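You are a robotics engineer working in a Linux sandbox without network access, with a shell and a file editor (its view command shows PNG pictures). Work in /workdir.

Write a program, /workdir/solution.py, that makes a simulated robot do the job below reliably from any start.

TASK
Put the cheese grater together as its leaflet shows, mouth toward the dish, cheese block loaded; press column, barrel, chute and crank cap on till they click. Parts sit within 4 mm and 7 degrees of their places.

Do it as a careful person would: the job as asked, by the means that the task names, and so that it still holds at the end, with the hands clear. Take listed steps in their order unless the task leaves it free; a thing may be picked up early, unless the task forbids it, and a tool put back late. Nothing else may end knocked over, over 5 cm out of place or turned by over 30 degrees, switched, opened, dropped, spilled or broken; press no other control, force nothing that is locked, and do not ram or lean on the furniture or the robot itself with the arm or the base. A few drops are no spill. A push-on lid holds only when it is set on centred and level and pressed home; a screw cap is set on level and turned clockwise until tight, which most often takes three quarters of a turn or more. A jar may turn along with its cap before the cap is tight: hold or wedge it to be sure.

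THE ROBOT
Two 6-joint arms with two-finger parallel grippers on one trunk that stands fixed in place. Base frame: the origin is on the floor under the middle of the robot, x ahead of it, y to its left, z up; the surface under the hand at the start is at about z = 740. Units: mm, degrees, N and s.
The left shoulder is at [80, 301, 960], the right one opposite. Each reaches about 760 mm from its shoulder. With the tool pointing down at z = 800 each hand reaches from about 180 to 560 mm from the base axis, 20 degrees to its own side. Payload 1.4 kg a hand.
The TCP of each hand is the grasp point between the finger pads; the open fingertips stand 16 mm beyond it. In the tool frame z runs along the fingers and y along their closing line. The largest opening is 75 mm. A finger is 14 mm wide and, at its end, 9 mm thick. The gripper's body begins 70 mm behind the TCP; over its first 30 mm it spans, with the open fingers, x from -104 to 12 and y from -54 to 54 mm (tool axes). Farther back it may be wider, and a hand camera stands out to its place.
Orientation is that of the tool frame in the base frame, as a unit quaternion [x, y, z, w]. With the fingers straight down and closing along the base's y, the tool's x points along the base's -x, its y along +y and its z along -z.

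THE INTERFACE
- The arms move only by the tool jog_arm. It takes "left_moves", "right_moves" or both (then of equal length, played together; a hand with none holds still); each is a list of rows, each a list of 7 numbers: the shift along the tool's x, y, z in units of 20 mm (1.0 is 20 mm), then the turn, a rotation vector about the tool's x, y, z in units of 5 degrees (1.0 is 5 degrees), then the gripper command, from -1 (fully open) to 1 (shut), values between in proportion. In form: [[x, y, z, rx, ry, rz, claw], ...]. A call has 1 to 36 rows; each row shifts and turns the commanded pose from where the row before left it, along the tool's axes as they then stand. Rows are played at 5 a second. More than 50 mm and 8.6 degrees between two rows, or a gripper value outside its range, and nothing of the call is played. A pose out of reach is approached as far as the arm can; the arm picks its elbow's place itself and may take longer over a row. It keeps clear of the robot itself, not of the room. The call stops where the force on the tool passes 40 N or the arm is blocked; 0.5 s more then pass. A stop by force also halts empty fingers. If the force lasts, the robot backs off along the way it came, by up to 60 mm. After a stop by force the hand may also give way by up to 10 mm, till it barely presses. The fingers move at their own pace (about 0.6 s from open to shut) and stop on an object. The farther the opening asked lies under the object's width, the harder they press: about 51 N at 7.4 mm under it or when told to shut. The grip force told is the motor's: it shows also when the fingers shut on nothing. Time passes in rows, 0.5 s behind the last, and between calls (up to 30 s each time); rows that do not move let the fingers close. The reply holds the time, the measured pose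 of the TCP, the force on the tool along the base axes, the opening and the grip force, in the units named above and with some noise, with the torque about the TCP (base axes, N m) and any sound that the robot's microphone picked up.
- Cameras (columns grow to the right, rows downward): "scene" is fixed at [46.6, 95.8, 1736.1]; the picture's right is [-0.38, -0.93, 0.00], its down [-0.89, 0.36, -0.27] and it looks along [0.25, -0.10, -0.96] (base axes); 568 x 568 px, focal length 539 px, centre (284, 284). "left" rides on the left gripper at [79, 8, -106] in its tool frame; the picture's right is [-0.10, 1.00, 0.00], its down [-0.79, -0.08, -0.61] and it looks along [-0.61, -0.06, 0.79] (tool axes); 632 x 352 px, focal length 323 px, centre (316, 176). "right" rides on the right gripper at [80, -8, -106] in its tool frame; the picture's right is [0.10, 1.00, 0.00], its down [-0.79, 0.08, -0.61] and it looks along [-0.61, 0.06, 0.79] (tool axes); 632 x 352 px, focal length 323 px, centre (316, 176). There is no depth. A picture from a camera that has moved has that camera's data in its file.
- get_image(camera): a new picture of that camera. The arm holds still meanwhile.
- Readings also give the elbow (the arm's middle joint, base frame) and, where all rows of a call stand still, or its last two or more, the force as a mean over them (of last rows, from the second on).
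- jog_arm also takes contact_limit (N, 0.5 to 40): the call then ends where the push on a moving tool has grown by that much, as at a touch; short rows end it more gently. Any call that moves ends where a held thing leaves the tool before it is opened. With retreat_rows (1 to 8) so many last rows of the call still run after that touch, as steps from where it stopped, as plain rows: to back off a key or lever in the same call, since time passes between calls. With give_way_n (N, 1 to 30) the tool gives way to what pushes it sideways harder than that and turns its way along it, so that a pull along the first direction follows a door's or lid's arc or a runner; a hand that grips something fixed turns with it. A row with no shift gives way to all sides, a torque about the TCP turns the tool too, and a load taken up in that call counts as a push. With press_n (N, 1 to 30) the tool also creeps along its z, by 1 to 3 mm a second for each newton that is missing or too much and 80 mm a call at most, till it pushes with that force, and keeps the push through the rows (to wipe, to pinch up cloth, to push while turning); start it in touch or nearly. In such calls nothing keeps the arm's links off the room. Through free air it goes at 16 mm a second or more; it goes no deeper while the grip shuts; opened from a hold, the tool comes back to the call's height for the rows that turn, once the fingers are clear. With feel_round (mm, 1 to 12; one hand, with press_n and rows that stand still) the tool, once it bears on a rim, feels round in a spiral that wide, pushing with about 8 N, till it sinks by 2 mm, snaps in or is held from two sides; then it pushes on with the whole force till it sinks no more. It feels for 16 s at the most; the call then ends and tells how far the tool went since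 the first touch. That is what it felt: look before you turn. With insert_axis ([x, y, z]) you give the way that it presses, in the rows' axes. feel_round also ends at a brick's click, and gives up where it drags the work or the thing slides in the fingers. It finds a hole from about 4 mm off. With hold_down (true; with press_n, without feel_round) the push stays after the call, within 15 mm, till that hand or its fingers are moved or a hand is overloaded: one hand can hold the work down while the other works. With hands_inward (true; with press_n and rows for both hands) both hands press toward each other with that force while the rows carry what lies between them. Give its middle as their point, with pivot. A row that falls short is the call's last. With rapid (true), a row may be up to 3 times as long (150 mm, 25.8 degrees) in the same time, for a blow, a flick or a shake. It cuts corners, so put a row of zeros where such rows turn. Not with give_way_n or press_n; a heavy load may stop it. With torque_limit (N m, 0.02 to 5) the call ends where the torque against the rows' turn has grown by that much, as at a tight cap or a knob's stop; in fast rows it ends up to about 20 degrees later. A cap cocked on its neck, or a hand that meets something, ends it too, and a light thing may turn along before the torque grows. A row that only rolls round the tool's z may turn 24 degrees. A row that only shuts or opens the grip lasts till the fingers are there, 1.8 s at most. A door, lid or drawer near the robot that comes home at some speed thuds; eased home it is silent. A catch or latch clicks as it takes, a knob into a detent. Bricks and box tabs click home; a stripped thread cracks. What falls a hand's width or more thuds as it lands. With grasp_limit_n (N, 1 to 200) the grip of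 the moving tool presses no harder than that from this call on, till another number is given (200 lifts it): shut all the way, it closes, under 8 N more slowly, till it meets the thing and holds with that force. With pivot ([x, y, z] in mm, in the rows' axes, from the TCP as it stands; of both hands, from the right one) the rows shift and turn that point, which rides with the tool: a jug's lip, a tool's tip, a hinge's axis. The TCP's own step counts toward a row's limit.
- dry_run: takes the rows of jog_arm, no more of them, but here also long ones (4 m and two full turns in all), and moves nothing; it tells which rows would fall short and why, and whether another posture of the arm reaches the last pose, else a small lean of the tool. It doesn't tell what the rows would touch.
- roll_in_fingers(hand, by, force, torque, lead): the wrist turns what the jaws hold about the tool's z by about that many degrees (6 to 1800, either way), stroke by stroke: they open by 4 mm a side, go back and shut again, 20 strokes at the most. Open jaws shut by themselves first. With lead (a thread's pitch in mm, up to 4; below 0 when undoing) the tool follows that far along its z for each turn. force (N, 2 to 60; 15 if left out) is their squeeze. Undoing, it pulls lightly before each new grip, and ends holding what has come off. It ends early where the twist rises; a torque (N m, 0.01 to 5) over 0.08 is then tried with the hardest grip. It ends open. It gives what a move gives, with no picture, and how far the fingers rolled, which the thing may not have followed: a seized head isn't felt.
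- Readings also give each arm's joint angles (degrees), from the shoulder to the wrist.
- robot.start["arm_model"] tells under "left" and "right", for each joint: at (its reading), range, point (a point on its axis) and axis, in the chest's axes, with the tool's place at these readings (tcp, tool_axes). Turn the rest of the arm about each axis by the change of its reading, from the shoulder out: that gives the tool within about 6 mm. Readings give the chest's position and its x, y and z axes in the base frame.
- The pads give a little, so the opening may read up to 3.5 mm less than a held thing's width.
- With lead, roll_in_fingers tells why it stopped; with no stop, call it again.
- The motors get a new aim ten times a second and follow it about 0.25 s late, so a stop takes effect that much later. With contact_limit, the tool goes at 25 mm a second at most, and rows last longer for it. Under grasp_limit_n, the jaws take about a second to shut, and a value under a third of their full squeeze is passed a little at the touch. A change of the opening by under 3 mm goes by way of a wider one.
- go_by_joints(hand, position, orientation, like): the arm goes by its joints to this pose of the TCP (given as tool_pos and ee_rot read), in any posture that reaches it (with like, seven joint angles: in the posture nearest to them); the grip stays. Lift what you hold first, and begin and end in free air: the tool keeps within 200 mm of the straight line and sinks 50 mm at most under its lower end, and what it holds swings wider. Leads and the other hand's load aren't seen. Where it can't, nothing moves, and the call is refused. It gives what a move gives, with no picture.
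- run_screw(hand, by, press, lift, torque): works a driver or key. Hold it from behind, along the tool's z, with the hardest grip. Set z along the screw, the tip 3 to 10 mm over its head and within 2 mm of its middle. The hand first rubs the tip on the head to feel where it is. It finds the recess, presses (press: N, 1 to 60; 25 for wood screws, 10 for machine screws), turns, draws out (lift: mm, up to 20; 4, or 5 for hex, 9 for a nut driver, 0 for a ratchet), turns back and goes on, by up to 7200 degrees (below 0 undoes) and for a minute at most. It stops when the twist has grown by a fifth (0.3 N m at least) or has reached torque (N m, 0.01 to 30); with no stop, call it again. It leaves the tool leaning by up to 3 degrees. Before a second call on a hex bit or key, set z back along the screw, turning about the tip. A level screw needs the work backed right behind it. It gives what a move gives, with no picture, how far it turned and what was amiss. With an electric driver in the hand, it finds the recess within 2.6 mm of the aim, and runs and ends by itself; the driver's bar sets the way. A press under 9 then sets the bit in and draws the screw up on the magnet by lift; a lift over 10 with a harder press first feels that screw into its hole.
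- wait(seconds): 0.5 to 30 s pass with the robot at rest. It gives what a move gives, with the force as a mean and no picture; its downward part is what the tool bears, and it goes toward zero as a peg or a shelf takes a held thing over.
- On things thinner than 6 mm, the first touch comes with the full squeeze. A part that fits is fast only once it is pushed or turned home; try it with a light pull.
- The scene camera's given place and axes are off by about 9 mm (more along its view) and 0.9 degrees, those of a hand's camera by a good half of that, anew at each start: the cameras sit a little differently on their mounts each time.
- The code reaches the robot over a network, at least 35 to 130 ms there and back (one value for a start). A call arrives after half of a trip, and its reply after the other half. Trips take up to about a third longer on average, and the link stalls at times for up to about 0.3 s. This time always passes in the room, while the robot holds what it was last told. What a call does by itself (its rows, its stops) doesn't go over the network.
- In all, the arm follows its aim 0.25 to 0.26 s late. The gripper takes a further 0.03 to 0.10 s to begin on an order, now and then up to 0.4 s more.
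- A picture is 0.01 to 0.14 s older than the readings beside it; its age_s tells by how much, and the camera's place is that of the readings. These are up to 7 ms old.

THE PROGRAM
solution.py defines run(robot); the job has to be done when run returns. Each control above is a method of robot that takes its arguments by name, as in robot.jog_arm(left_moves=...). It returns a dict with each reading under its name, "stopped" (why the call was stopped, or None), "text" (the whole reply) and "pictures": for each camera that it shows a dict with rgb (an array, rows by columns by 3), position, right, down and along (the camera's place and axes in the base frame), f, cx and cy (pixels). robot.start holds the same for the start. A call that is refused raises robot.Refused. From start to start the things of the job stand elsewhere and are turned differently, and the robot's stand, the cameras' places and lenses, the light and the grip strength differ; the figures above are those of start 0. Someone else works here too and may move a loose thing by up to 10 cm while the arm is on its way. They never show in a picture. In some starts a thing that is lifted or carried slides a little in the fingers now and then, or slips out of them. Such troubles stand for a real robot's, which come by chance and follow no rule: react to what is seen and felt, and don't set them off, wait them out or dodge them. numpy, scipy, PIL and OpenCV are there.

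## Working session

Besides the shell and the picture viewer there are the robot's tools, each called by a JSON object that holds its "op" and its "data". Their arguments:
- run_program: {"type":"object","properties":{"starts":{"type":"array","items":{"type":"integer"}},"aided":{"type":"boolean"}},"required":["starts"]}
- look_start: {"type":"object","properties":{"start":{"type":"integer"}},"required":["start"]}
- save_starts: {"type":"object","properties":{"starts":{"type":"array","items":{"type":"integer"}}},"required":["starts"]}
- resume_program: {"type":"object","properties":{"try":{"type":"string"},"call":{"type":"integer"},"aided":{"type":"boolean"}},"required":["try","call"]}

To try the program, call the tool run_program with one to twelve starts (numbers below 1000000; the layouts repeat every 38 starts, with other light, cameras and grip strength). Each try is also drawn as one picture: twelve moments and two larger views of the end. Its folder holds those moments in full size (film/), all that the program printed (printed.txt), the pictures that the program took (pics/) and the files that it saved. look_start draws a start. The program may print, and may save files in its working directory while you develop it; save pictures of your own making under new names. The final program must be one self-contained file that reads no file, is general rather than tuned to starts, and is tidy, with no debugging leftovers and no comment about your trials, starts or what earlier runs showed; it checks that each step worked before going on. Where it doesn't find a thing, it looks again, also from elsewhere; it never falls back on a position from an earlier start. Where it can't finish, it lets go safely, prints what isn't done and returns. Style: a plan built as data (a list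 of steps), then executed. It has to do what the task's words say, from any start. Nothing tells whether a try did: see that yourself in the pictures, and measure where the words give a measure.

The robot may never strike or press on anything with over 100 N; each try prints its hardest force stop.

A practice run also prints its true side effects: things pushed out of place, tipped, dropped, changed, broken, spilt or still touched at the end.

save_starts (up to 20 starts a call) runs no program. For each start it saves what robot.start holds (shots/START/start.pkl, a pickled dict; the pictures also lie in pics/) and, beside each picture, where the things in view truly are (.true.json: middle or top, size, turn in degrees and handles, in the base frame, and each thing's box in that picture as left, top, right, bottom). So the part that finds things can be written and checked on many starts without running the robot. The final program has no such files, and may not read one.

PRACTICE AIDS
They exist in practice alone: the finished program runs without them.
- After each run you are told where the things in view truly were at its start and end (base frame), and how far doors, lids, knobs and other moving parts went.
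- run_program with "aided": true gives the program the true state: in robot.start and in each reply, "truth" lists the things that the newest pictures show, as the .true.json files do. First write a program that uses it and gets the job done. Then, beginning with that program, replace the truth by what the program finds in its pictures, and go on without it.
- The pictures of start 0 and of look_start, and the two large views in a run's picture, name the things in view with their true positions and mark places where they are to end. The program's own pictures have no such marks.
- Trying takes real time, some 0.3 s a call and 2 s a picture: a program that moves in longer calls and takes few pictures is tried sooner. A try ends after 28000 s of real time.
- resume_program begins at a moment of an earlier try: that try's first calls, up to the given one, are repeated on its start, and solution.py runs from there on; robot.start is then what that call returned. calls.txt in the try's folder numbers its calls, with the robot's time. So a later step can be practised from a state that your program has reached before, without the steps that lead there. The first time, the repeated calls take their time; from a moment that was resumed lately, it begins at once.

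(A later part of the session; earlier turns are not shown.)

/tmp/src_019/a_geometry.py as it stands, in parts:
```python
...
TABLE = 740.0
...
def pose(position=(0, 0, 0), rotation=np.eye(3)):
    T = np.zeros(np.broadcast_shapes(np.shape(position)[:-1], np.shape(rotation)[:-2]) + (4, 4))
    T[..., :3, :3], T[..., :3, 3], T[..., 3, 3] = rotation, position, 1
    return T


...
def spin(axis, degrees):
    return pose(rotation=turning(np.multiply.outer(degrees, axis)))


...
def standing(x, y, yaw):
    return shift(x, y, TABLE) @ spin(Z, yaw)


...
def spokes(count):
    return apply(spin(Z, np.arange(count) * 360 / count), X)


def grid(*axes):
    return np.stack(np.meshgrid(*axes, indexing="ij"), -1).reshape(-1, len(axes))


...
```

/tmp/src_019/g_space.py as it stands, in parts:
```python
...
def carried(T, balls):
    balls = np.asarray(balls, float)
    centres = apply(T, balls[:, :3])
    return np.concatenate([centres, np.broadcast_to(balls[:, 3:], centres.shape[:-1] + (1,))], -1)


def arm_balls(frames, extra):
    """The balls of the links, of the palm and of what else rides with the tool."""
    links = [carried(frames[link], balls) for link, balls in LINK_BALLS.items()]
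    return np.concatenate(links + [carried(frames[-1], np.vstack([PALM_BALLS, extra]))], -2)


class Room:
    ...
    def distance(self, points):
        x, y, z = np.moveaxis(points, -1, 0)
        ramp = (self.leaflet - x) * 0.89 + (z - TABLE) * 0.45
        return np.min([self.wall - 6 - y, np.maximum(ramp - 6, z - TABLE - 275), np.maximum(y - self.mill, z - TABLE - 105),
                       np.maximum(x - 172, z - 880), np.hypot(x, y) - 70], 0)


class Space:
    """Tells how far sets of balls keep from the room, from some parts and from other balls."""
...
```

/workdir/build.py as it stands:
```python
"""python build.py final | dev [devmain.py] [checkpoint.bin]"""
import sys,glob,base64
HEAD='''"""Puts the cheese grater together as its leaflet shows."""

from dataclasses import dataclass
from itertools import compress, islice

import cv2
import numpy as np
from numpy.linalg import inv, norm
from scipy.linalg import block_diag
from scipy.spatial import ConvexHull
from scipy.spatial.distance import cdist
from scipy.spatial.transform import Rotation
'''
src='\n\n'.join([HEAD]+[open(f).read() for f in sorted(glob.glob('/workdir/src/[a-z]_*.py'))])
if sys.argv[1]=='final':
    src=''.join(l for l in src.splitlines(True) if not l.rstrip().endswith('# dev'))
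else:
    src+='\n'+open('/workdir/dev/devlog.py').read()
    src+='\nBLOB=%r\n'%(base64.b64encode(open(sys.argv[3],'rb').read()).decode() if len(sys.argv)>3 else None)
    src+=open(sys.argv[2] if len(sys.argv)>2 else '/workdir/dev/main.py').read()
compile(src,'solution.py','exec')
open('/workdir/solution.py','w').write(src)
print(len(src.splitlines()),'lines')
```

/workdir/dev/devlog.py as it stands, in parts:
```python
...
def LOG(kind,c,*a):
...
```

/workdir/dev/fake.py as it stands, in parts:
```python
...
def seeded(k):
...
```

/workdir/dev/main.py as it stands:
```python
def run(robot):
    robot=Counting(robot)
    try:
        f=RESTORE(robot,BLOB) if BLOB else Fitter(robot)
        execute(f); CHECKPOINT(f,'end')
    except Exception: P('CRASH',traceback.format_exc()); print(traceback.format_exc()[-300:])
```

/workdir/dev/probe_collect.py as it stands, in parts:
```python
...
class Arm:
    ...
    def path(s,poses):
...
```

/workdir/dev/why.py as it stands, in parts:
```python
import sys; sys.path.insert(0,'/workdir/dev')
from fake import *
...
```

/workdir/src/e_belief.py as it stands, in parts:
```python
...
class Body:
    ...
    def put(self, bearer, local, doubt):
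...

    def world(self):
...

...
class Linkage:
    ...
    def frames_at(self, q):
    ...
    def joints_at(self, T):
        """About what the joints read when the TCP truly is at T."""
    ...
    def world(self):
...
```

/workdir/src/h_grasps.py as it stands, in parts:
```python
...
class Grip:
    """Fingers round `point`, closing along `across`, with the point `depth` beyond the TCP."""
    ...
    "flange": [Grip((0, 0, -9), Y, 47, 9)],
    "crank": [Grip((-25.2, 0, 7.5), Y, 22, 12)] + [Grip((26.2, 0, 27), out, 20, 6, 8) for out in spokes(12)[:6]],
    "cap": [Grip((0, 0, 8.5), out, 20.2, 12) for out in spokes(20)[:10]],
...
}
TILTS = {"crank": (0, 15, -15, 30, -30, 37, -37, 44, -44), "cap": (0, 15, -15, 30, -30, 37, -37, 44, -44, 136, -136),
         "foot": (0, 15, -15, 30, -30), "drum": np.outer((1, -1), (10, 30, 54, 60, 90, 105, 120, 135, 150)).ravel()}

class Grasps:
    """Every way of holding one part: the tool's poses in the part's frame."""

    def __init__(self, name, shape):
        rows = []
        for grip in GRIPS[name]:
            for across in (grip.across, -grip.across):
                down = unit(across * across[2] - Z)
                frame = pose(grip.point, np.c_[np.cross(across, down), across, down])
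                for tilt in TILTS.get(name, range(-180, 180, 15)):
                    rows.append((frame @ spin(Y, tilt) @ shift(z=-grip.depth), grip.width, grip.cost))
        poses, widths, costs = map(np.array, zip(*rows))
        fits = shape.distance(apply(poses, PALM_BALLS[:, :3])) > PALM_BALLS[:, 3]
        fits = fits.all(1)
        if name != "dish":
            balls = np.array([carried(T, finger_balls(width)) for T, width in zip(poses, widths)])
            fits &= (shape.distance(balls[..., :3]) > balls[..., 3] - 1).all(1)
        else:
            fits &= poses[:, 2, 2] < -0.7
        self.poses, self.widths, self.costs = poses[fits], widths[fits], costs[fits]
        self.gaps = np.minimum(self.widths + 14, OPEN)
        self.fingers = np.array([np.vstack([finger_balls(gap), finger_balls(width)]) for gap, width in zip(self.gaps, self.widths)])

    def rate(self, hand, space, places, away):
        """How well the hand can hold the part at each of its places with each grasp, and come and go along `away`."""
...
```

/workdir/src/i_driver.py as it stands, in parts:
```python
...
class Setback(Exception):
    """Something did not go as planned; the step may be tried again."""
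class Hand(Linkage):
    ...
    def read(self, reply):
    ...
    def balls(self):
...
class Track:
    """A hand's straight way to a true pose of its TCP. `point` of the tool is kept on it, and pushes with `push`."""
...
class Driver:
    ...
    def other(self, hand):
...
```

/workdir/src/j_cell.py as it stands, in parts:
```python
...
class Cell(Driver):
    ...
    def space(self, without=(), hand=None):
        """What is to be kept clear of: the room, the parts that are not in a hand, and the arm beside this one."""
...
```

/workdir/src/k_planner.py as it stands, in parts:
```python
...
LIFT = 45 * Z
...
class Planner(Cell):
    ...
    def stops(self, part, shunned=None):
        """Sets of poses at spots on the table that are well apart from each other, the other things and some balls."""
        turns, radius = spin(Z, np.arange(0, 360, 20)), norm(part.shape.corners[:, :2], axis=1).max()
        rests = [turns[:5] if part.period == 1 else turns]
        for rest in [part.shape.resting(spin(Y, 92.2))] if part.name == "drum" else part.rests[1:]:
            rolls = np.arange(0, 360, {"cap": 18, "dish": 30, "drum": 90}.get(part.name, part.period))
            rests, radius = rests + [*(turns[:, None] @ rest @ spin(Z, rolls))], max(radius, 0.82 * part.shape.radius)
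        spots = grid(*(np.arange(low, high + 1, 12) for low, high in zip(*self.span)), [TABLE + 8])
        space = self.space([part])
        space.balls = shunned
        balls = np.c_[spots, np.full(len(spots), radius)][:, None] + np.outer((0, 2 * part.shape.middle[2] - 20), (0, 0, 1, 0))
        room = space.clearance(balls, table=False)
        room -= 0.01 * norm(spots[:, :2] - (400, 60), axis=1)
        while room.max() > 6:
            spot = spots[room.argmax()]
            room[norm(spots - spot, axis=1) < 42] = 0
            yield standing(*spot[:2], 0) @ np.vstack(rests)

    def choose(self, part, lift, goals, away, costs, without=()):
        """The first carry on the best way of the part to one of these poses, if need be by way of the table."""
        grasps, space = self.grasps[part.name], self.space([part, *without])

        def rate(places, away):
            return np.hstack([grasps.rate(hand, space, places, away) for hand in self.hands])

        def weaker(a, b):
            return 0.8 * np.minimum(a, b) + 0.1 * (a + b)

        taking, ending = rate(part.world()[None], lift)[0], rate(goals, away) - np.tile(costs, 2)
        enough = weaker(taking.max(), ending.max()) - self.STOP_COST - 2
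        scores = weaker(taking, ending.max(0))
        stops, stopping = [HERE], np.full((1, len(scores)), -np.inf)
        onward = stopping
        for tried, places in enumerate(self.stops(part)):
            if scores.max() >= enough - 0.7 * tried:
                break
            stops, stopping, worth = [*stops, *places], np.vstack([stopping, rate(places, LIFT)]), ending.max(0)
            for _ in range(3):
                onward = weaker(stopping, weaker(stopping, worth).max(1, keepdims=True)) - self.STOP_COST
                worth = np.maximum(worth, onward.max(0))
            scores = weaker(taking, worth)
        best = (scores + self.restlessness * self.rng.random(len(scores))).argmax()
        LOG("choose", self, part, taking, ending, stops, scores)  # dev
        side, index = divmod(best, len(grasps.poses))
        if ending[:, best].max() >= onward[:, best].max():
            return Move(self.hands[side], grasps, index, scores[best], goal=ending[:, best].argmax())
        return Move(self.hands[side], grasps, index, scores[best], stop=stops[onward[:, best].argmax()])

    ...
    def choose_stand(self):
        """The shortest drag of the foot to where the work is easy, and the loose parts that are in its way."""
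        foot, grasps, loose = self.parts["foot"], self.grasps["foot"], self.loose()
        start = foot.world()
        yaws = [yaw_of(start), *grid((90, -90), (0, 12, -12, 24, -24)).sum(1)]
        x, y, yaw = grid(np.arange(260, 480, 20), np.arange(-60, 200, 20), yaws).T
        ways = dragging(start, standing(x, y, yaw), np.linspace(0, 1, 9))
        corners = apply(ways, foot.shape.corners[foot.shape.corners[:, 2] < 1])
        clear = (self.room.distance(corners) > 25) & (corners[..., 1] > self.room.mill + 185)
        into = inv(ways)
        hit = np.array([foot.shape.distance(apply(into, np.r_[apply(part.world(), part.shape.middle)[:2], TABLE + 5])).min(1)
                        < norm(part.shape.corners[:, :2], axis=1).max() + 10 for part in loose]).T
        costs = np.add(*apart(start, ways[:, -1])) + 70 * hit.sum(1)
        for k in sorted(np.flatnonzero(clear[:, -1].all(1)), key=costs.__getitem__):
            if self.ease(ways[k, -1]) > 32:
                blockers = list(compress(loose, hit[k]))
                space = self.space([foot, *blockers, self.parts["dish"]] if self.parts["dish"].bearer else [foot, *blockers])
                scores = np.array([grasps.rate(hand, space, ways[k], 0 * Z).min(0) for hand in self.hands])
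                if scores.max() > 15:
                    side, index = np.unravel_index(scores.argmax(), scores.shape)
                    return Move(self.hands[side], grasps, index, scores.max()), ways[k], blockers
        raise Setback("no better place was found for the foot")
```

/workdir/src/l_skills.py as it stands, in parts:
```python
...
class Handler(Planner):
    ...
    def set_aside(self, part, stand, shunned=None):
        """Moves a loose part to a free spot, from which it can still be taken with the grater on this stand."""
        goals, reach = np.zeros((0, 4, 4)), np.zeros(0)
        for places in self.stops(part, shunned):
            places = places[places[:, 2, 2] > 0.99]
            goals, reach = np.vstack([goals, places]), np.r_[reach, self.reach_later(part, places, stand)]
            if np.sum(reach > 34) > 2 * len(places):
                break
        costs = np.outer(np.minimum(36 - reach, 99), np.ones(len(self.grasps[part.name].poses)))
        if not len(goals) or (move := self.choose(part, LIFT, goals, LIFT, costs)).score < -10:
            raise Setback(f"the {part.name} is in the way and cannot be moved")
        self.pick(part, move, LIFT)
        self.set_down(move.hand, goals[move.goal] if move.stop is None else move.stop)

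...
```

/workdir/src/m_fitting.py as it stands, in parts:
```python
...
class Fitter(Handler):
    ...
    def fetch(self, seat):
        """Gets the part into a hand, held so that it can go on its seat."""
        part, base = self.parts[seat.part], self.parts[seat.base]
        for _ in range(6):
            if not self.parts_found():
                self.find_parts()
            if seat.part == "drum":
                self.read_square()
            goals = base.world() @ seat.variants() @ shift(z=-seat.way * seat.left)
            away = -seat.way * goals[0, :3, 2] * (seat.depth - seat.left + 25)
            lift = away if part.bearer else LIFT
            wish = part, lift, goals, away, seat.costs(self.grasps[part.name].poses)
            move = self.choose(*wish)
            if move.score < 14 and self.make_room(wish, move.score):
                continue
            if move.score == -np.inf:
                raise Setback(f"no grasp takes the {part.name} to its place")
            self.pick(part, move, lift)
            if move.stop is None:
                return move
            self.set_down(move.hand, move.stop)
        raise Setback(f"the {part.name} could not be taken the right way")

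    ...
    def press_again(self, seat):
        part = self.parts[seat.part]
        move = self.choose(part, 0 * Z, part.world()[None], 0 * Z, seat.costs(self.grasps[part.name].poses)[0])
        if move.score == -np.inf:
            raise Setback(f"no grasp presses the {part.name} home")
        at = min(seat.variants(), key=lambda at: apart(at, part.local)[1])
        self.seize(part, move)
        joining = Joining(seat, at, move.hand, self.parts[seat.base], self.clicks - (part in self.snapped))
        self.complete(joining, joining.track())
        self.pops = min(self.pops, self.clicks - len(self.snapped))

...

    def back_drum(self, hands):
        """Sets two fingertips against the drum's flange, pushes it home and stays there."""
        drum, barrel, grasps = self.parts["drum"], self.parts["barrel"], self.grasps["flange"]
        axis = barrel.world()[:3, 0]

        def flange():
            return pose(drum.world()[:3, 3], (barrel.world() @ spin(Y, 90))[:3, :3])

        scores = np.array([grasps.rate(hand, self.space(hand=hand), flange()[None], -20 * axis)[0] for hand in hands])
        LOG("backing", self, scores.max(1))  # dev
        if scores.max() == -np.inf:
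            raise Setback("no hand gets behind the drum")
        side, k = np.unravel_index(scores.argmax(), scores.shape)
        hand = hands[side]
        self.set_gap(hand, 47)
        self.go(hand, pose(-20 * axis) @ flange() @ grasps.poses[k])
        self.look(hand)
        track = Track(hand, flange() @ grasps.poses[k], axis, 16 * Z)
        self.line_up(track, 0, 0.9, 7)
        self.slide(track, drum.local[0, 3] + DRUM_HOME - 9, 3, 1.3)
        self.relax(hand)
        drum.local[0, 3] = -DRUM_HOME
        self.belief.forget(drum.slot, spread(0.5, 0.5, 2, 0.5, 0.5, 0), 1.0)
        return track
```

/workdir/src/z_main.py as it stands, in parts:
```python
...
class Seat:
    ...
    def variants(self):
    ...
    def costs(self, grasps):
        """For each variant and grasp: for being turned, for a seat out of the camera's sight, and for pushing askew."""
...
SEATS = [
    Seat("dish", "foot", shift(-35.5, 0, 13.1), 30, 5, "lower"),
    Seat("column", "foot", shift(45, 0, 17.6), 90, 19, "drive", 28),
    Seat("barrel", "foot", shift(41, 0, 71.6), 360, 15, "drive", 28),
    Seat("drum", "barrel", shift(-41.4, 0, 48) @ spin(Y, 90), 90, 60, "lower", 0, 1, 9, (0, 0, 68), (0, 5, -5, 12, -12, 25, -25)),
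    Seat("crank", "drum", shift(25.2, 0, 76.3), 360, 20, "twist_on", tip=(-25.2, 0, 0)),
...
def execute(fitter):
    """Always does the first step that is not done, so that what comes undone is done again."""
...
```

View /workdir/view/a.png

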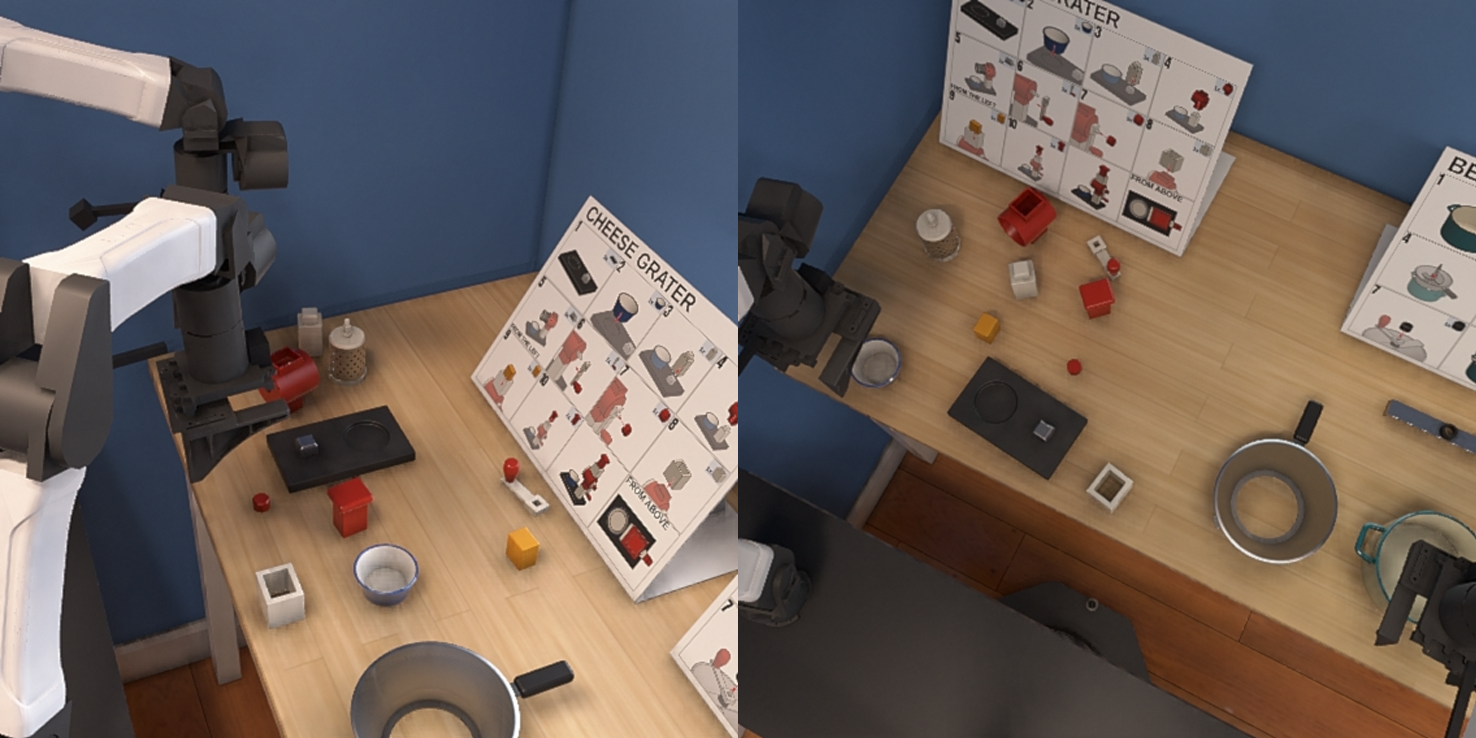

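```bash
cd /workdir && python - <<'E'
def sub(p,a,b,n=1):
    s=open(p).read(); assert a in s,(p,a); open(p,'w').write(s.replace(a,b) if n==0 else s.replace(a,b,n))
s=open('src/h_grasps.py').read()
a=s.index('TILTS = {'); b=s.index('class Grasps')
s=s[:a]+'''TILTS = {"crank": (0, 15, 23, 30, 37, 44, 50), "cap": (0, 15, 23, 30, 37, 44, 136), "foot": (0, 15, 30),
         "drum": (10, 30, 42, 54, 60, 90, 105, 120, 135, 150)}
USUAL_TILTS = (*range(0, 181, 15), 22, 37, 52)


'''+s[b:]
s=s.replace('for tilt in TILTS.get(name, range(-180, 180, 15)):','for tilt in np.unique(np.outer((1, -1), TILTS.get(name, USUAL_TILTS)) % 360):')
s=s.replace('[Grip((26.2, 0, 27), out, 20, 6, 8) for out in spokes(12)[:6]]','[Grip((26.2, 0, 28), out, 20, 11, 8) for out in spokes(16)[:8]]')
open('src/h_grasps.py','w').write(s)
sub('src/k_planner.py','''        clear = (self.room.distance(corners) > 25) & (corners[..., 1] > self.room.mill + 185)
''','''        front = min(self.span[0][0] - 15, corners[0, 0, :, 0].min())
        clear = (self.room.distance(corners) > 25) & (corners[..., 0] > front) & (corners[..., 1] > self.room.mill + 185)
''')
sub('src/k_planner.py','x, y, yaw = grid(np.arange(260, 480, 20)','x, y, yaw = grid(np.arange(260, 540, 20)')
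sub('src/k_planner.py','''        spots = grid(*(np.arange(low, high + 1, 12) for low, high in zip(*self.span)), [TABLE + 8])
''','''        (near, right), (far, left) = self.span
        spots = grid(np.arange(near + max(radius - 25, 0), far + 1, 12), np.arange(right, left + 1, 12), [TABLE + 8])
''')
E
python build.py dev && export OMP_NUM_THREADS=1 OPENBLAS_NUM_THREADS=1 && python dev/why.py 16:crank 7:pusher 1:cheese 36:crank
```

```text
2239 lines
16 crank
    right 59 ease 12 tips 13.2 room body 18.2 room z [0.63, 0.43, -0.64]
    right 33 ease 6 tips 19.8 room body 5.4 pusher z [0.75, 0.16, -0.64]
    left 228 ease 19 tips 20.2 room body -3.6 pusher z [0.75, -0.14, -0.64]
    left 202 ease 22 tips 13.6 room body -11.6 dish z [0.64, -0.42, -0.64]
7 pusher
    right 116 ease 15 tips 30.0 barrel body 12.2 hopper z [0.53, 0.28, -0.8]
    right 115 ease 37 tips 30.0 barrel body -7.7 hopper z [0.62, 0.33, -0.71]
    right 114 ease 50 tips 30.0 barrel body -25.3 hopper z [0.7, 0.37, -0.62]
    right 113 ease 60 tips 30.0 barrel body -27.2 hopper z [0.76, 0.41, -0.5]
    right 112 ease 30 tips 30.0 barrel body -41.7 hopper z [0.85, 0.45, -0.26]
1 cheese
    right 236 ease 16 tips 21.4 room body 6.7 hopper z [0.51, 0.32, -0.8]
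    right 116 ease 19 tips -1.5 room body 2.5 hopper z [0.51, 0.32, -0.8]
    right 235 ease 37 tips 21.7 room body -0.3 hopper z [0.6, 0.37, -0.71]
    right 234 ease 49 tips 21.9 room body -11.8 hopper z [0.67, 0.42, -0.62]
    right 115 ease 38 tips -1.7 room body -12.5 hopper z [0.6, 0.37, -0.71]
36 crank
    left 100 ease 28 tips 6.5 pusher body 24.9 pusher z [0.59, 0.11, -0.8]
    left 75 ease 14 tips 2.4 pusher body 30.0 barrel z [0.49, -0.1, -0.87]
    left 99 ease 43 tips 0.4 pusher body 17.5 pusher z [0.68, 0.13, -0.72]
    left 101 ease 3 tips 11.2 pusher body 30.0 barrel z [0.49, 0.1, -0.87]
    left 216 ease 28 tips -1.2 pusher body 19.2 pusher z [0.38, -0.58, -0.72]
```

```bash
cd /workdir && sed -i 's/Grip((26.2, 0, 28), out, 20, 11, 8)/Grip((26.2, 0, 27), out, 20, 10, 8)/' src/h_grasps.py && cat > dev/allfake.sh <<'E'
#!/bin/bash
cd /workdir; export OMP_NUM_THREADS=1 OPENBLAS_NUM_THREADS=1
(FK=a timeout 560 python dev/fake.py $(seq 0 2 37) > /tmp/a.txt 2>&1 & FK=b timeout 560 python dev/fake.py $(seq 1 2 37) > /tmp/b.txt 2>&1; wait)
cat /tmp/a.txt /tmp/b.txt | grep -v "is put" | uniq | cut -c1-130 | sed 's/ calls /:/; s/ secs /,/' | tr '\n' ' '; echo
cat /tmp/fk[ab]/log.txt | grep '=====\|CHOOSE\|STAND\|STEP move' | awk '/=====/{k=$4; n=0} /STAND|STEP move/{print k,$0} /CHOOSE/{ if (($NF=="-inf" || $NF+0<'${1:-17}') && n++<1) print k, $0}' | cut -c1-150
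E
chmod +x dev/allfake.sh; python build.py dev && dev/allfake.sh
```

```text
2239 lines
0:417,10 2:442,12 4:431,13 6:425,18 8:472,26 10:421,17 12:471,15 14:400,10 16:528,26 18:389,11 20:430,31 22:401,11 24:499,18 26:421,15 28:431,13 30:407,10 32:387,11 34:411,11 setback: no hand gets behind the drum not done: put the crank in its place; put the cap in its place; put the chute in its place; put the cheese in its place; put the p 36:341,12 1:417,12 3:426,13 5:422,19 7:406,17 9:537,21 11:419,12 13:443,11 15:407,11 17:514,19 19:468,13 21:458,15 23:444,65 25:409,11 27:441,11 29:425,13 31:391,9 33:424,13 35:418,14 37:515,56 
8 [207 0s] CHOOSE crank [510. 128. 740.] yaw 82 tilt 0  take 33 end 17 direct -inf stops 217 score 2
10 [177 0s] CHOOSE crank [634. 294. 740.] yaw 25 tilt 0  take 33 end 36 direct -inf stops 541 score 15
16 [0 0s] STAND [491. 142. 740.] yaw 180 tilt 0 -> [500. 160. 740.] yaw -90 tilt 0 ['barrel'] 
16 [54 0s] STEP move the parts over which the grater would grow
16 [107 0s] CHOOSE column [527. 362. 740.] yaw -17 tilt 0  take -1 end 36 direct -1 stops 1 score 2
20 [201 0s] CHOOSE crank [541. 368. 740.] yaw -79 tilt 0  take 31 end 36 direct -inf stops 343 score 9
22 [0 0s] STAND [309. 225. 740.] yaw 98 tilt 0 -> [320. 140. 740.] yaw 98 tilt 0 [] 
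30 [0 0s] STAND [288.  81. 740.] yaw 6 tilt 0 -> [300.  60. 740.] yaw 66 tilt 0 [] 
5 [0 0s] STAND [309. 169. 740.] yaw 94 tilt 0 -> [300. 140. 740.] yaw 102 tilt 0 [] 
7 [169 0s] CHOOSE crank [507.  21. 740.] yaw -92 tilt 0  take 29 end 36 direct -inf stops 145 score 15
9 [0 0s] STAND [400. 142. 740.] yaw 77 tilt 0 -> [420. 120. 740.] yaw 114 tilt 0 [] 
9 [138 0s] CHOOSE drum [628.   6. 740.] yaw -98 tilt 0  take 25 end 35 direct -inf stops 848 score 12
17 [0 0s] STAND [414. 147. 740.] yaw 99 tilt 0 -> [420. 120. 740.] yaw 114 tilt 0 [] 
17 [23 0s] STEP move the parts over which the grater would grow
19 [0 0s] STAND [421. 177. 740.] yaw -20 tilt 0 -> [420. 180. 740.] yaw -90 tilt 0 [] 
23 [0 0s] STEP move the parts over which the grater would grow
23 [207 0s] CHOOSE crank [321. 298. 740.] yaw -140 tilt 0  take 34 end 36 direct -inf stops 577 score 8
33 [0 0s] STAND [398. 178. 740.] yaw 74 tilt 0 -> [400. 160. 740.] yaw 102 tilt 0 [] 
37 [227 0s] CHOOSE crank [482.  70. 740.] yaw 79 tilt 0  take 33 end 36 direct -inf stops 379 score 11
```

```bash
cd /workdir && cat > dev/t.py <<'E'
import sys; sys.path.insert(0,'/workdir/dev')
from fake import *
for k in (36,8,23,37):
    f=seeded(k)
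    for seat in SEATS[:4]: f.parts[seat.part].put(f.parts[seat.base],seat.at,np.eye(6))
    seat=SEATS[4]; part=f.parts['crank']; g=f.grasps['crank']; goals=f.parts['drum'].world()@seat.variants(); away=goals[0,:3,2]*45; sp=f.space([part])
    e=np.array([g.rate(h,sp,goals,away)[0] for h in f.hands]); c=seat.costs(g.poses)[0]
    print(k,'foot',f.parts['foot'].world()[:2,3],'goal',goals[0,:3,3])
    st=list(islice(f.stops(part),40)); print('  spots',len(st))
    for h,i in sorted(np.argwhere(e-c>8).tolist(),key=lambda a:-(e-c)[a[0],a[1]])[:7]:
        s=np.array([g.rate(f.hands[h],sp,p,LIFT)[:,i].max() for p in st])
        print('  ',h,i,'w',g.widths[i],'z',g.poses[i][:3,2].round(2).tolist(),'x',g.poses[i][:3,0].round(2).tolist(),'end',e[h,i].round(),'cost',c[i].round(),'best stop',s.max().round(),s.argmax(),st[s.argmax()][0,:2,3])
    d=f.parts['drum'].world(); print('  flange',[f.grasps['flange'].rate(h,f.space(),d[None],-20*d[:3,2]).max() for h in f.hands])
E
OMP_NUM_THREADS=1 python dev/t.py; awk '/=====/{k=$4} k==36 && /CHOOSE|backing|SETB/' /tmp/fka/log.txt | cut -c1-150 | head -12
```

```text
36 foot [389. 179.] goal [379.8 103.7 834.4]
  spots 27
   1 15 w 22 z [0.39, 0.0, -0.92] x [0.92, 0.0, 0.39] end 36.0 cost 0.0 best stop -inf 0 [451.8  19. ]
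   1 16 w 22 z [0.5, 0.0, -0.87] x [0.87, 0.0, 0.5] end 36.0 cost 0.0 best stop -inf 0 [451.8  19. ]
   1 17 w 22 z [0.6, 0.0, -0.8] x [0.8, 0.0, 0.6] end 35.0 cost 0.0 best stop 14.0 3 [535.8  55. ]
   1 18 w 22 z [0.69, 0.0, -0.72] x [0.72, 0.0, 0.69] end 35.0 cost 0.0 best stop -inf 0 [451.8  19. ]
   1 19 w 22 z [0.77, 0.0, -0.64] x [0.64, 0.0, 0.77] end 34.0 cost 0.0 best stop -inf 0 [451.8  19. ]
   1 14 w 22 z [0.26, 0.0, -0.97] x [0.97, 0.0, 0.26] end 33.0 cost 0.0 best stop 17.0 1 [487.8  55. ]
   1 149 w 20 z [0.77, -0.0, -0.64] x [0.64, -0.0, 0.77] end 29.0 cost 0.0 best stop -inf 0 [451.8  19. ]
  flange [np.float64(32.16882391411046), np.float64(-inf)]
8 foot [380. 102.] goal [426.7  42.2 834.4]
  spots 32
   1 175 w 20 z [0.71, 0.29, -0.64] x [0.59, 0.25, 0.77] end 17.0 cost 0.0 best stop -inf 0 [487.8 158. ]
   1 174 w 20 z [0.64, 0.27, -0.72] x [0.66, 0.28, 0.69] end 16.0 cost 0.0 best stop 16.0 23 [319.8  14. ]
   1 201 w 20 z [0.54, 0.54, -0.64] x [0.45, 0.45, 0.77] end 14.0 cost 0.0 best stop -inf 0 [487.8 158. ]
  flange [np.float64(31.744081565007328), np.float64(-inf)]
23 foot [340.  85.] goal [333.4   9.4 834.4]
  spots 37
   1 16 w 22 z [0.5, 0.0, -0.87] x [0.87, 0.0, 0.5] end 36.0 cost 0.0 best stop 8.0 33 [432.8 -33. ]
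   1 17 w 22 z [0.6, 0.0, -0.8] x [0.8, 0.0, 0.6] end 35.0 cost 0.0 best stop -inf 0 [480.8 159. ]
   1 18 w 22 z [0.69, 0.0, -0.72] x [0.72, 0.0, 0.69] end 35.0 cost 0.0 best stop -inf 0 [480.8 159. ]
   1 19 w 22 z [0.77, 0.0, -0.64] x [0.64, 0.0, 0.77] end 34.0 cost 0.0 best stop -inf 0 [480.8 159. ]
   1 149 w 20 z [0.77, -0.0, -0.64] x [0.64, -0.0, 0.77] end 29.0 cost 0.0 best stop -inf 0 [480.8 159. ]
   1 15 w 22 z [0.39, 0.0, -0.92] x [0.92, 0.0, 0.39] end 27.0 cost 0.0 best stop 15.0 33 [432.8 -33. ]
   1 175 w 20 z [0.71, 0.29, -0.64] x [0.59, 0.25, 0.77] end 25.0 cost 0.0 best stop -inf 0 [480.8 159. ]
  flange [np.float64(31.744081565007384), np.float64(-inf)]
37 foot [328. 100.] goal [324.   24.2 834.4]
  spots 35
   1 16 w 22 z [0.5, 0.0, -0.87] x [0.87, 0.0, 0.5] end 36.0 cost 0.0 best stop -inf 0 [484.8  39. ]
   1 17 w 22 z [0.6, 0.0, -0.8] x [0.8, 0.0, 0.6] end 35.0 cost 0.0 best stop -inf 0 [484.8  39. ]
   1 18 w 22 z [0.69, 0.0, -0.72] x [0.72, 0.0, 0.69] end 35.0 cost 0.0 best stop -inf 0 [484.8  39. ]
   1 19 w 22 z [0.77, 0.0, -0.64] x [0.64, 0.0, 0.77] end 34.0 cost 0.0 best stop -inf 0 [484.8  39. ]
   1 149 w 20 z [0.77, -0.0, -0.64] x [0.64, -0.0, 0.77] end 29.0 cost 0.0 best stop -inf 0 [484.8  39. ]
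   1 15 w 22 z [0.39, 0.0, -0.92] x [0.92, 0.0, 0.39] end 28.0 cost 0.0 best stop 12.0 31 [364.8 -93. ]
   1 123 w 20 z [0.71, -0.29, -0.64] x [0.59, -0.25, 0.77] end 25.0 cost 0.0 best stop -inf 0 [484.8  39. ]
  flange [np.float64(31.744081565007384), np.float64(-inf)]
[0 0s] CHOOSE dish [366. 388. 740.] yaw -108 tilt 0  take 37 end 37 direct 37 stops 1 score 37
[28 0s] CHOOSE column [569. 264. 740.] yaw 36 tilt 0  take 37 end 37 direct 36 stops 1 score 36
[58 0s] CHOOSE barrel [651. 299. 740.] yaw -17 tilt 0  take 37 end 37 direct 34 stops 1 score 34
[92 0s] CHOOSE drum [574. 407. 740.] yaw 0 tilt 0  take 37 end 37 direct -inf stops 309 score 25
[119 0s] CHOOSE drum [435.3 -22.5 767.6] yaw -144 tilt 92  take 37 end 37 direct 32 stops 1 score 33
[159 0s] backing [32.2 -inf]
[179 0s] CHOOSE crank [659. 178. 740.] yaw -124 tilt 0  take 28 end 36 direct -inf stops 73 score 18
[202 0s] CHOOSE crank [535.8  55.  740. ] yaw -120 tilt 0  take 32 end 36 direct 24 stops 1 score 24
[213 0s] backing [-inf]
[213 0s] SETBACK back_drum < fit < attempt :: solution.Setback: no hand gets behind the drum
[224 0s] CHOOSE crank [451.8  19.  740. ] yaw -20 tilt 0  take 32 end 36 direct 24 stops 1 score 25
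[235 0s] backing [-inf]
```

```bash
cd /workdir && cat > dev/t2.py <<'E'
import sys; sys.path.insert(0,'/workdir/dev')
from fake import *
f=seeded(36); g=f.grasps['crank']; sp=Space(f.room,[]); h=f.hands[1]
xs=np.arange(280,640,50); ys=np.arange(200,-201,-50); R={}
for x in xs:
    for y in ys: R[x,y]=g.rate(h,sp,standing(x,y,np.arange(0,360,10.)),LIFT)
for i in (13,14,16,17):
    print(i,g.poses[i][:3,2].round(2), ys)
    for x in xs: print(x,' '.join(f"{max(R[x,y][:,i].max(),0):3.0f}/{(R[x,y][:,i]>20).sum():<2d}" for y in ys))
E
OMP_NUM_THREADS=1 python dev/t2.py
```

```text
13 [ 0.  0. -1.] [ 200  150  100   50    0  -50 -100 -150 -200]
280  24/1   34/4   34/14  34/18  34/18  34/19  34/20  34/14  27/10
330   0/0   32/5   34/12  34/24  34/25  34/25  34/24  34/18  27/12
380   0/0    0/0   34/7   34/14  34/24  34/25  34/25  34/17  27/12
430   0/0    0/0   24/1   34/8   34/14  34/24  34/25  34/17  27/11
480   0/0    0/0    0/0   21/2   34/6   34/12  34/16  34/17  27/11
530   0/0    0/0    0/0    0/0    0/0   29/3   34/7   34/5   24/5 
580   0/0    0/0    0/0    0/0    0/0    0/0    0/0   26/1   21/1 
630   0/0    0/0    0/0    0/0    0/0    0/0    0/0    0/0    0/0 
14 [ 0.3  0.  -1. ] [ 200  150  100   50    0  -50 -100 -150 -200]
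280  28/2   33/4   33/6   33/7   33/14  33/19  33/16  33/12  33/10
330  22/1   33/3   33/4   33/8   33/12  33/19  33/19  33/15  33/13
380   0/0   30/2   33/6   33/9   33/12  33/16  33/17  33/17  33/13
430   0/0    0/0   32/4   33/7   33/10  33/12  33/10  33/9   33/10
480   0/0    0/0    0/0   32/4   33/6   33/8   33/6   33/6   33/7 
530   0/0    0/0    0/0   20/0   27/3   33/5   33/3   33/4   33/4 
580   0/0    0/0    0/0    0/0    0/0    0/0   25/1   31/2   33/2 
630   0/0    0/0    0/0    0/0    0/0    0/0    0/0    0/0   22/1 
16 [ 0.5  0.  -0.9] [ 200  150  100   50    0  -50 -100 -150 -200]
280  31/2   33/3   33/4   33/6   33/6   33/7   33/6   33/10  33/9 
330  23/2   33/2   33/4   33/5   33/6   33/7   33/5   33/5   33/7 
380   0/0   33/2   33/4   33/6   33/9   33/9   33/6   33/7   33/7 
430   0/0   26/2   33/4   33/5   33/7   33/8   33/5   33/6   33/6 
480   0/0    0/0   28/2   33/4   33/6   33/4   33/4   33/4   33/5 
530   0/0    0/0    0/0   23/2   33/3   33/2   33/2   33/3   33/3 
580   0/0    0/0    0/0    0/0   20/0   24/2   27/2   33/2   33/2 
630   0/0    0/0    0/0    0/0    0/0    0/0    0/0    0/0   25/1 
17 [ 0.6  0.  -0.8] [ 200  150  100   50    0  -50 -100 -150 -200]
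280  27/1   28/2   28/3   28/4   28/5   28/4   25/2   27/2   28/4 
330  19/0   28/2   28/3   28/4   28/5   28/3   24/2   28/3   28/5 
380  19/0   28/1   28/3   28/3   28/5   28/4   28/3   28/5   28/6 
430  14/0   22/1   28/2   28/4   28/6   28/4   28/4   28/5   28/5 
480   0/0   16/0   26/1   28/4   28/4   28/3   28/4   28/4   28/4 
530   0/0    0/0    0/0   24/1   28/2   28/2   28/2   28/3   28/3 
580   0/0    0/0    0/0    0/0   20/2   23/1   23/1   28/1   28/2 
630   0/0    0/0    0/0    0/0    0/0    0/0   19/0    0/0   21/1 
```

```bash
cd /workdir && cat > dev/t2.py <<'E'
import sys; sys.path.insert(0,'/workdir/dev')
from fake import *
for k in (36,0,5):
  f=seeded(k)
  for seat in SEATS[:4]: f.parts[seat.part].put(f.parts[seat.base],seat.at,np.eye(6))
  d=f.parts['drum'].world(); g=f.grasps['flange']; print(k,'axis',d[:3,2].round(1))
  for h in f.hands:
    s=g.rate(h,f.space(),d[None],-20*d[:3,2])[0]
    for i in np.flatnonzero(s>0): T=d@g.poses[i]; print('  ',h.name,i,s[i].round(),'z',T[:3,2].round(2).tolist(),'x',T[:3,0].round(2).tolist(),'q',h.joints_at(T).round())
E
OMP_NUM_THREADS=1 python dev/t2.py
```

```text
36 axis [-0.1 -1.   0. ]
   left 10 27.0 z [-0.09, -0.7, -0.71] x [0.09, 0.7, -0.71] q [  3.  23. 108.  53.  45. -95.]
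   left 12 32.0 z [0.0, 0.0, -1.0] x [-0.12, -0.99, 0.0] q [ 11.  20. 107.  53.  90.  94.]
   left 13 32.0 z [-0.03, -0.26, -0.97] x [-0.12, -0.96, 0.26] q [  4.  22. 109.  50.  75.  87.]
   left 14 29.0 z [-0.06, -0.5, -0.87] x [-0.11, -0.86, 0.5] q [ -2.  27. 109.  50.  60.  79.]
   left 15 29.0 z [-0.09, -0.7, -0.71] x [-0.09, -0.7, 0.71] q [ -7.  35. 107.  52.  47.  71.]
   left 16 25.0 z [-0.11, -0.86, -0.5] x [-0.06, -0.5, 0.87] q [-10.  45. 102.  60.  34.  59.]
0 axis [ 0. -1.  0.]
   left 8 19.0 z [0.0, -0.97, -0.26] x [-0.0, 0.26, -0.97] q [  8.   5. 156.  -9.  17. -60.]
   left 9 32.0 z [0.0, -0.87, -0.5] x [-0.0, 0.5, -0.87] q [ 16.  -3. 150.   8.  33. -60.]
   left 10 32.0 z [0.0, -0.71, -0.71] x [-0.0, 0.71, -0.71] q [ 24.  -5. 143.  20.  50. -57.]
   left 14 20.0 z [0.0, -0.5, -0.87] x [0.0, -0.87, 0.5] q [ 17.  -1. 144.  27.  61. 109.]
   left 15 26.0 z [0.0, -0.71, -0.71] x [0.0, -0.71, 0.71] q [  9.   6. 149.  16.  46. 103.]
   left 16 31.0 z [0.0, -0.87, -0.5] x [0.0, -0.5, 0.87] q [  4.  17. 152.   4.  30.  99.]
   left 17 19.0 z [0.0, -0.97, -0.26] x [0.0, -0.26, 0.97] q [  2.  32. 152. -13.  15.  99.]
5 axis [-0.1  1.   0. ]
   left 12 32.0 z [0.0, 0.0, -1.0] x [-0.07, 1.0, 0.0] q [ 36.  14. 115.  51.  90. -50.]
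   left 13 28.0 z [-0.02, 0.26, -0.97] x [-0.07, 0.96, 0.26] q [ 42.  25. 105.  61. 100. -43.]
   right 9 32.0 z [-0.06, 0.86, -0.5] x [0.03, -0.5, -0.87] q [ 52.  32. 109. -13.  54. -24.]
   right 10 32.0 z [-0.05, 0.71, -0.71] x [0.05, -0.71, -0.71] q [ 55.  35.  93.  14.  63. -29.]
```

```bash
cd /workdir && cat > dev/t2.py <<'E'
import sys; sys.path.insert(0,'/workdir/dev')
from fake import *
f=seeded(36); bd=f.back_drum
def b2(hands):
    if len(hands)==1:
        h=hands[0]; o=f.other(h); print(h.name,o.name,o.q.round(),o.world()[:3].round(2)); d=pose(f.parts['drum'].world()[:3,3],(f.parts['barrel'].world()@spin(Y,90))[:3,:3]); g=f.grasps['flange']
        s=g.rate(h,f.space(),d[None],-20*d[:3,2])[0]; ob=o.balls(); ob=ob[ob[:,3]>7]
        for i in np.flatnonzero(s>0):
            T=d@g.poses[i]; b=arm_balls(h.frames_at(h.joints_at(T)),np.zeros((0,4))); D=cdist(b[:,:3],ob[:,:3])-b[:,3:]-ob[:,3]; a,c=np.unravel_index(D.argmin(),D.shape); print(i,s[i].round(),D.min().round(),b[a],ob[c])
        sys.exit()
    return bd(hands)
f.back_drum=b2; execute(f)
E
OMP_NUM_THREADS=1 python dev/t2.py
```

```text
right left [ 62.  66.  64.  71. 145.  -7.] [[ -0.4   0.7   0.6 365. ]
 [  0.8  -0.1   0.6  24.4]
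 [  0.5   0.7  -0.5 817.2]]
```

```bash
cd /workdir && python - <<'E'
def sub(p,a,b,n=1):
    s=open(p).read(); assert a in s,(p,a); open(p,'w').write(s.replace(a,b) if n==0 else s.replace(a,b,n))
sub('src/k_planner.py','rate(goals, away) - np.tile(costs, 2)','rate(goals, away) - costs')
sub('src/l_skills.py','costs = np.outer(np.minimum(36 - reach, 99), np.ones(len(self.grasps[part.name].poses)))','costs = np.minimum(36 - reach, 99)[:, None]')
sub('src/m_fitting.py','''            wish = part, lift, goals, away, seat.costs(self.grasps[part.name].poses)
''','''            unaided = [seat.base == "drum" and self.backing_scores(self.other(hand), self.space()).max() < 0 for hand in self.hands]
            wish = part, lift, goals, away, np.hstack([seat.costs(self.grasps[part.name].poses) + 99 * alone for alone in unaided])
''')
sub('src/m_fitting.py','''            if move.score == -np.inf:
                raise Setback(f"no grasp takes''','''            if move.score < -30:
                raise Setback(f"no grasp takes''')
sub('src/m_fitting.py','seat.costs(self.grasps[part.name].poses)[0])','np.tile(seat.costs(self.grasps[part.name].poses)[0], 2))')
s=open('src/m_fitting.py').read()
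a=s.index('    def back_drum(self, hands):'); b=s.index('        LOG("backing"')
s=s[:a]+'''    def flange(self):
        return pose(self.parts["drum"].world()[:3, 3], (self.parts["barrel"].world() @ spin(Y, 90))[:3, :3])

    def backing_scores(self, hand, space):
        return self.grasps["flange"].rate(hand, space, self.flange()[None], -20 * self.flange()[:3, 2])[0]

    def back_drum(self, hands):
        """Sets two fingertips against the drum's flange, pushes it home and stays there."""
        drum, grasps, axis = self.parts["drum"], self.grasps["flange"], self.flange()[:3, 2]
        spaces = [self.space(hand=hand) for hand in hands]
        if self.other(hands[0]).held:
            spaces[0].balls = np.vstack([spaces[0].balls, carried(pose(-40 * axis), spaces[0].balls)])
        scores = np.array([self.backing_scores(hand, space) for hand, space in zip(hands, spaces)])
'''+s[b:].replace('@ flange()','@ self.flange()').replace('Track(hand, flange()','Track(hand, self.flange()')
open('src/m_fitting.py','w').write(s)
E
python build.py dev && dev/allfake.sh 5; cat /tmp/fk[ab]/log.txt | grep backing | awk '{print $4}' | sort | uniq -c | sort -k2 | tr '\n' ' ' | cut -c1-900
```

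```text
2244 lines
0:417,15 2:442,15 4:431,15 6:425,14 8:472,24 10:421,23 12:471,24 14:400,16 16:528,33 18:389,14 20:430,40 22:401,14 24:499,21 26:421,21 28:432,15 30:407,16 32:387,15 34:411,14 36:437,34 1:417,19 3:426,17 5:422,18 7:406,12 9:537,23 11:419,16 13:443,19 15:407,17 17:514,22 19:468,18 21:458,19 23:444,81 25:409,13 27:441,13 29:425,19 31:391,12 33:424,18 35:418,24 37:515,75 
8 [207 0s] CHOOSE crank [510. 128. 740.] yaw 82 tilt 0  take 33 end 17 direct -inf stops 217 score 2
16 [0 0s] STAND [491. 142. 740.] yaw 180 tilt 0 -> [500. 160. 740.] yaw -90 tilt 0 ['barrel'] 
16 [54 0s] STEP move the parts over which the grater would grow
16 [107 0s] CHOOSE column [527. 362. 740.] yaw -17 tilt 0  take -1 end 36 direct -1 stops 1 score 2
22 [0 0s] STAND [309. 225. 740.] yaw 98 tilt 0 -> [320. 140. 740.] yaw 98 tilt 0 [] 
30 [0 0s] STAND [288.  81. 740.] yaw 6 tilt 0 -> [300.  60. 740.] yaw 66 tilt 0 [] 
5 [0 0s] STAND [309. 169. 740.] yaw 94 tilt 0 -> [300. 140. 740.] yaw 102 tilt 0 [] 
9 [0 0s] STAND [400. 142. 740.] yaw 77 tilt 0 -> [420. 120. 740.] yaw 114 tilt 0 [] 
17 [0 0s] STAND [414. 147. 740.] yaw 99 tilt 0 -> [420. 120. 740.] yaw 114 tilt 0 [] 
17 [23 0s] STEP move the parts over which the grater would grow
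19 [0 0s] STAND [421. 177. 740.] yaw -20 tilt 0 -> [420. 180. 740.] yaw -90 tilt 0 [] 
23 [0 0s] STEP move the parts over which the grater would grow
33 [0 0s] STAND [398. 178. 740.] yaw 74 tilt 0 -> [400. 160. 740.] yaw 102 tilt 0 [] 
      6 [-inf       1 [25.3       1 [29.5]       4 [31.6      10 [31.6]      19 [31.7      58 [31.7]       4 [32.1]       8 [32.2       3 [32.2] 
```

```bash
cd /workdir && cp -r src /tmp/src_020
```

```text
(no output)
```

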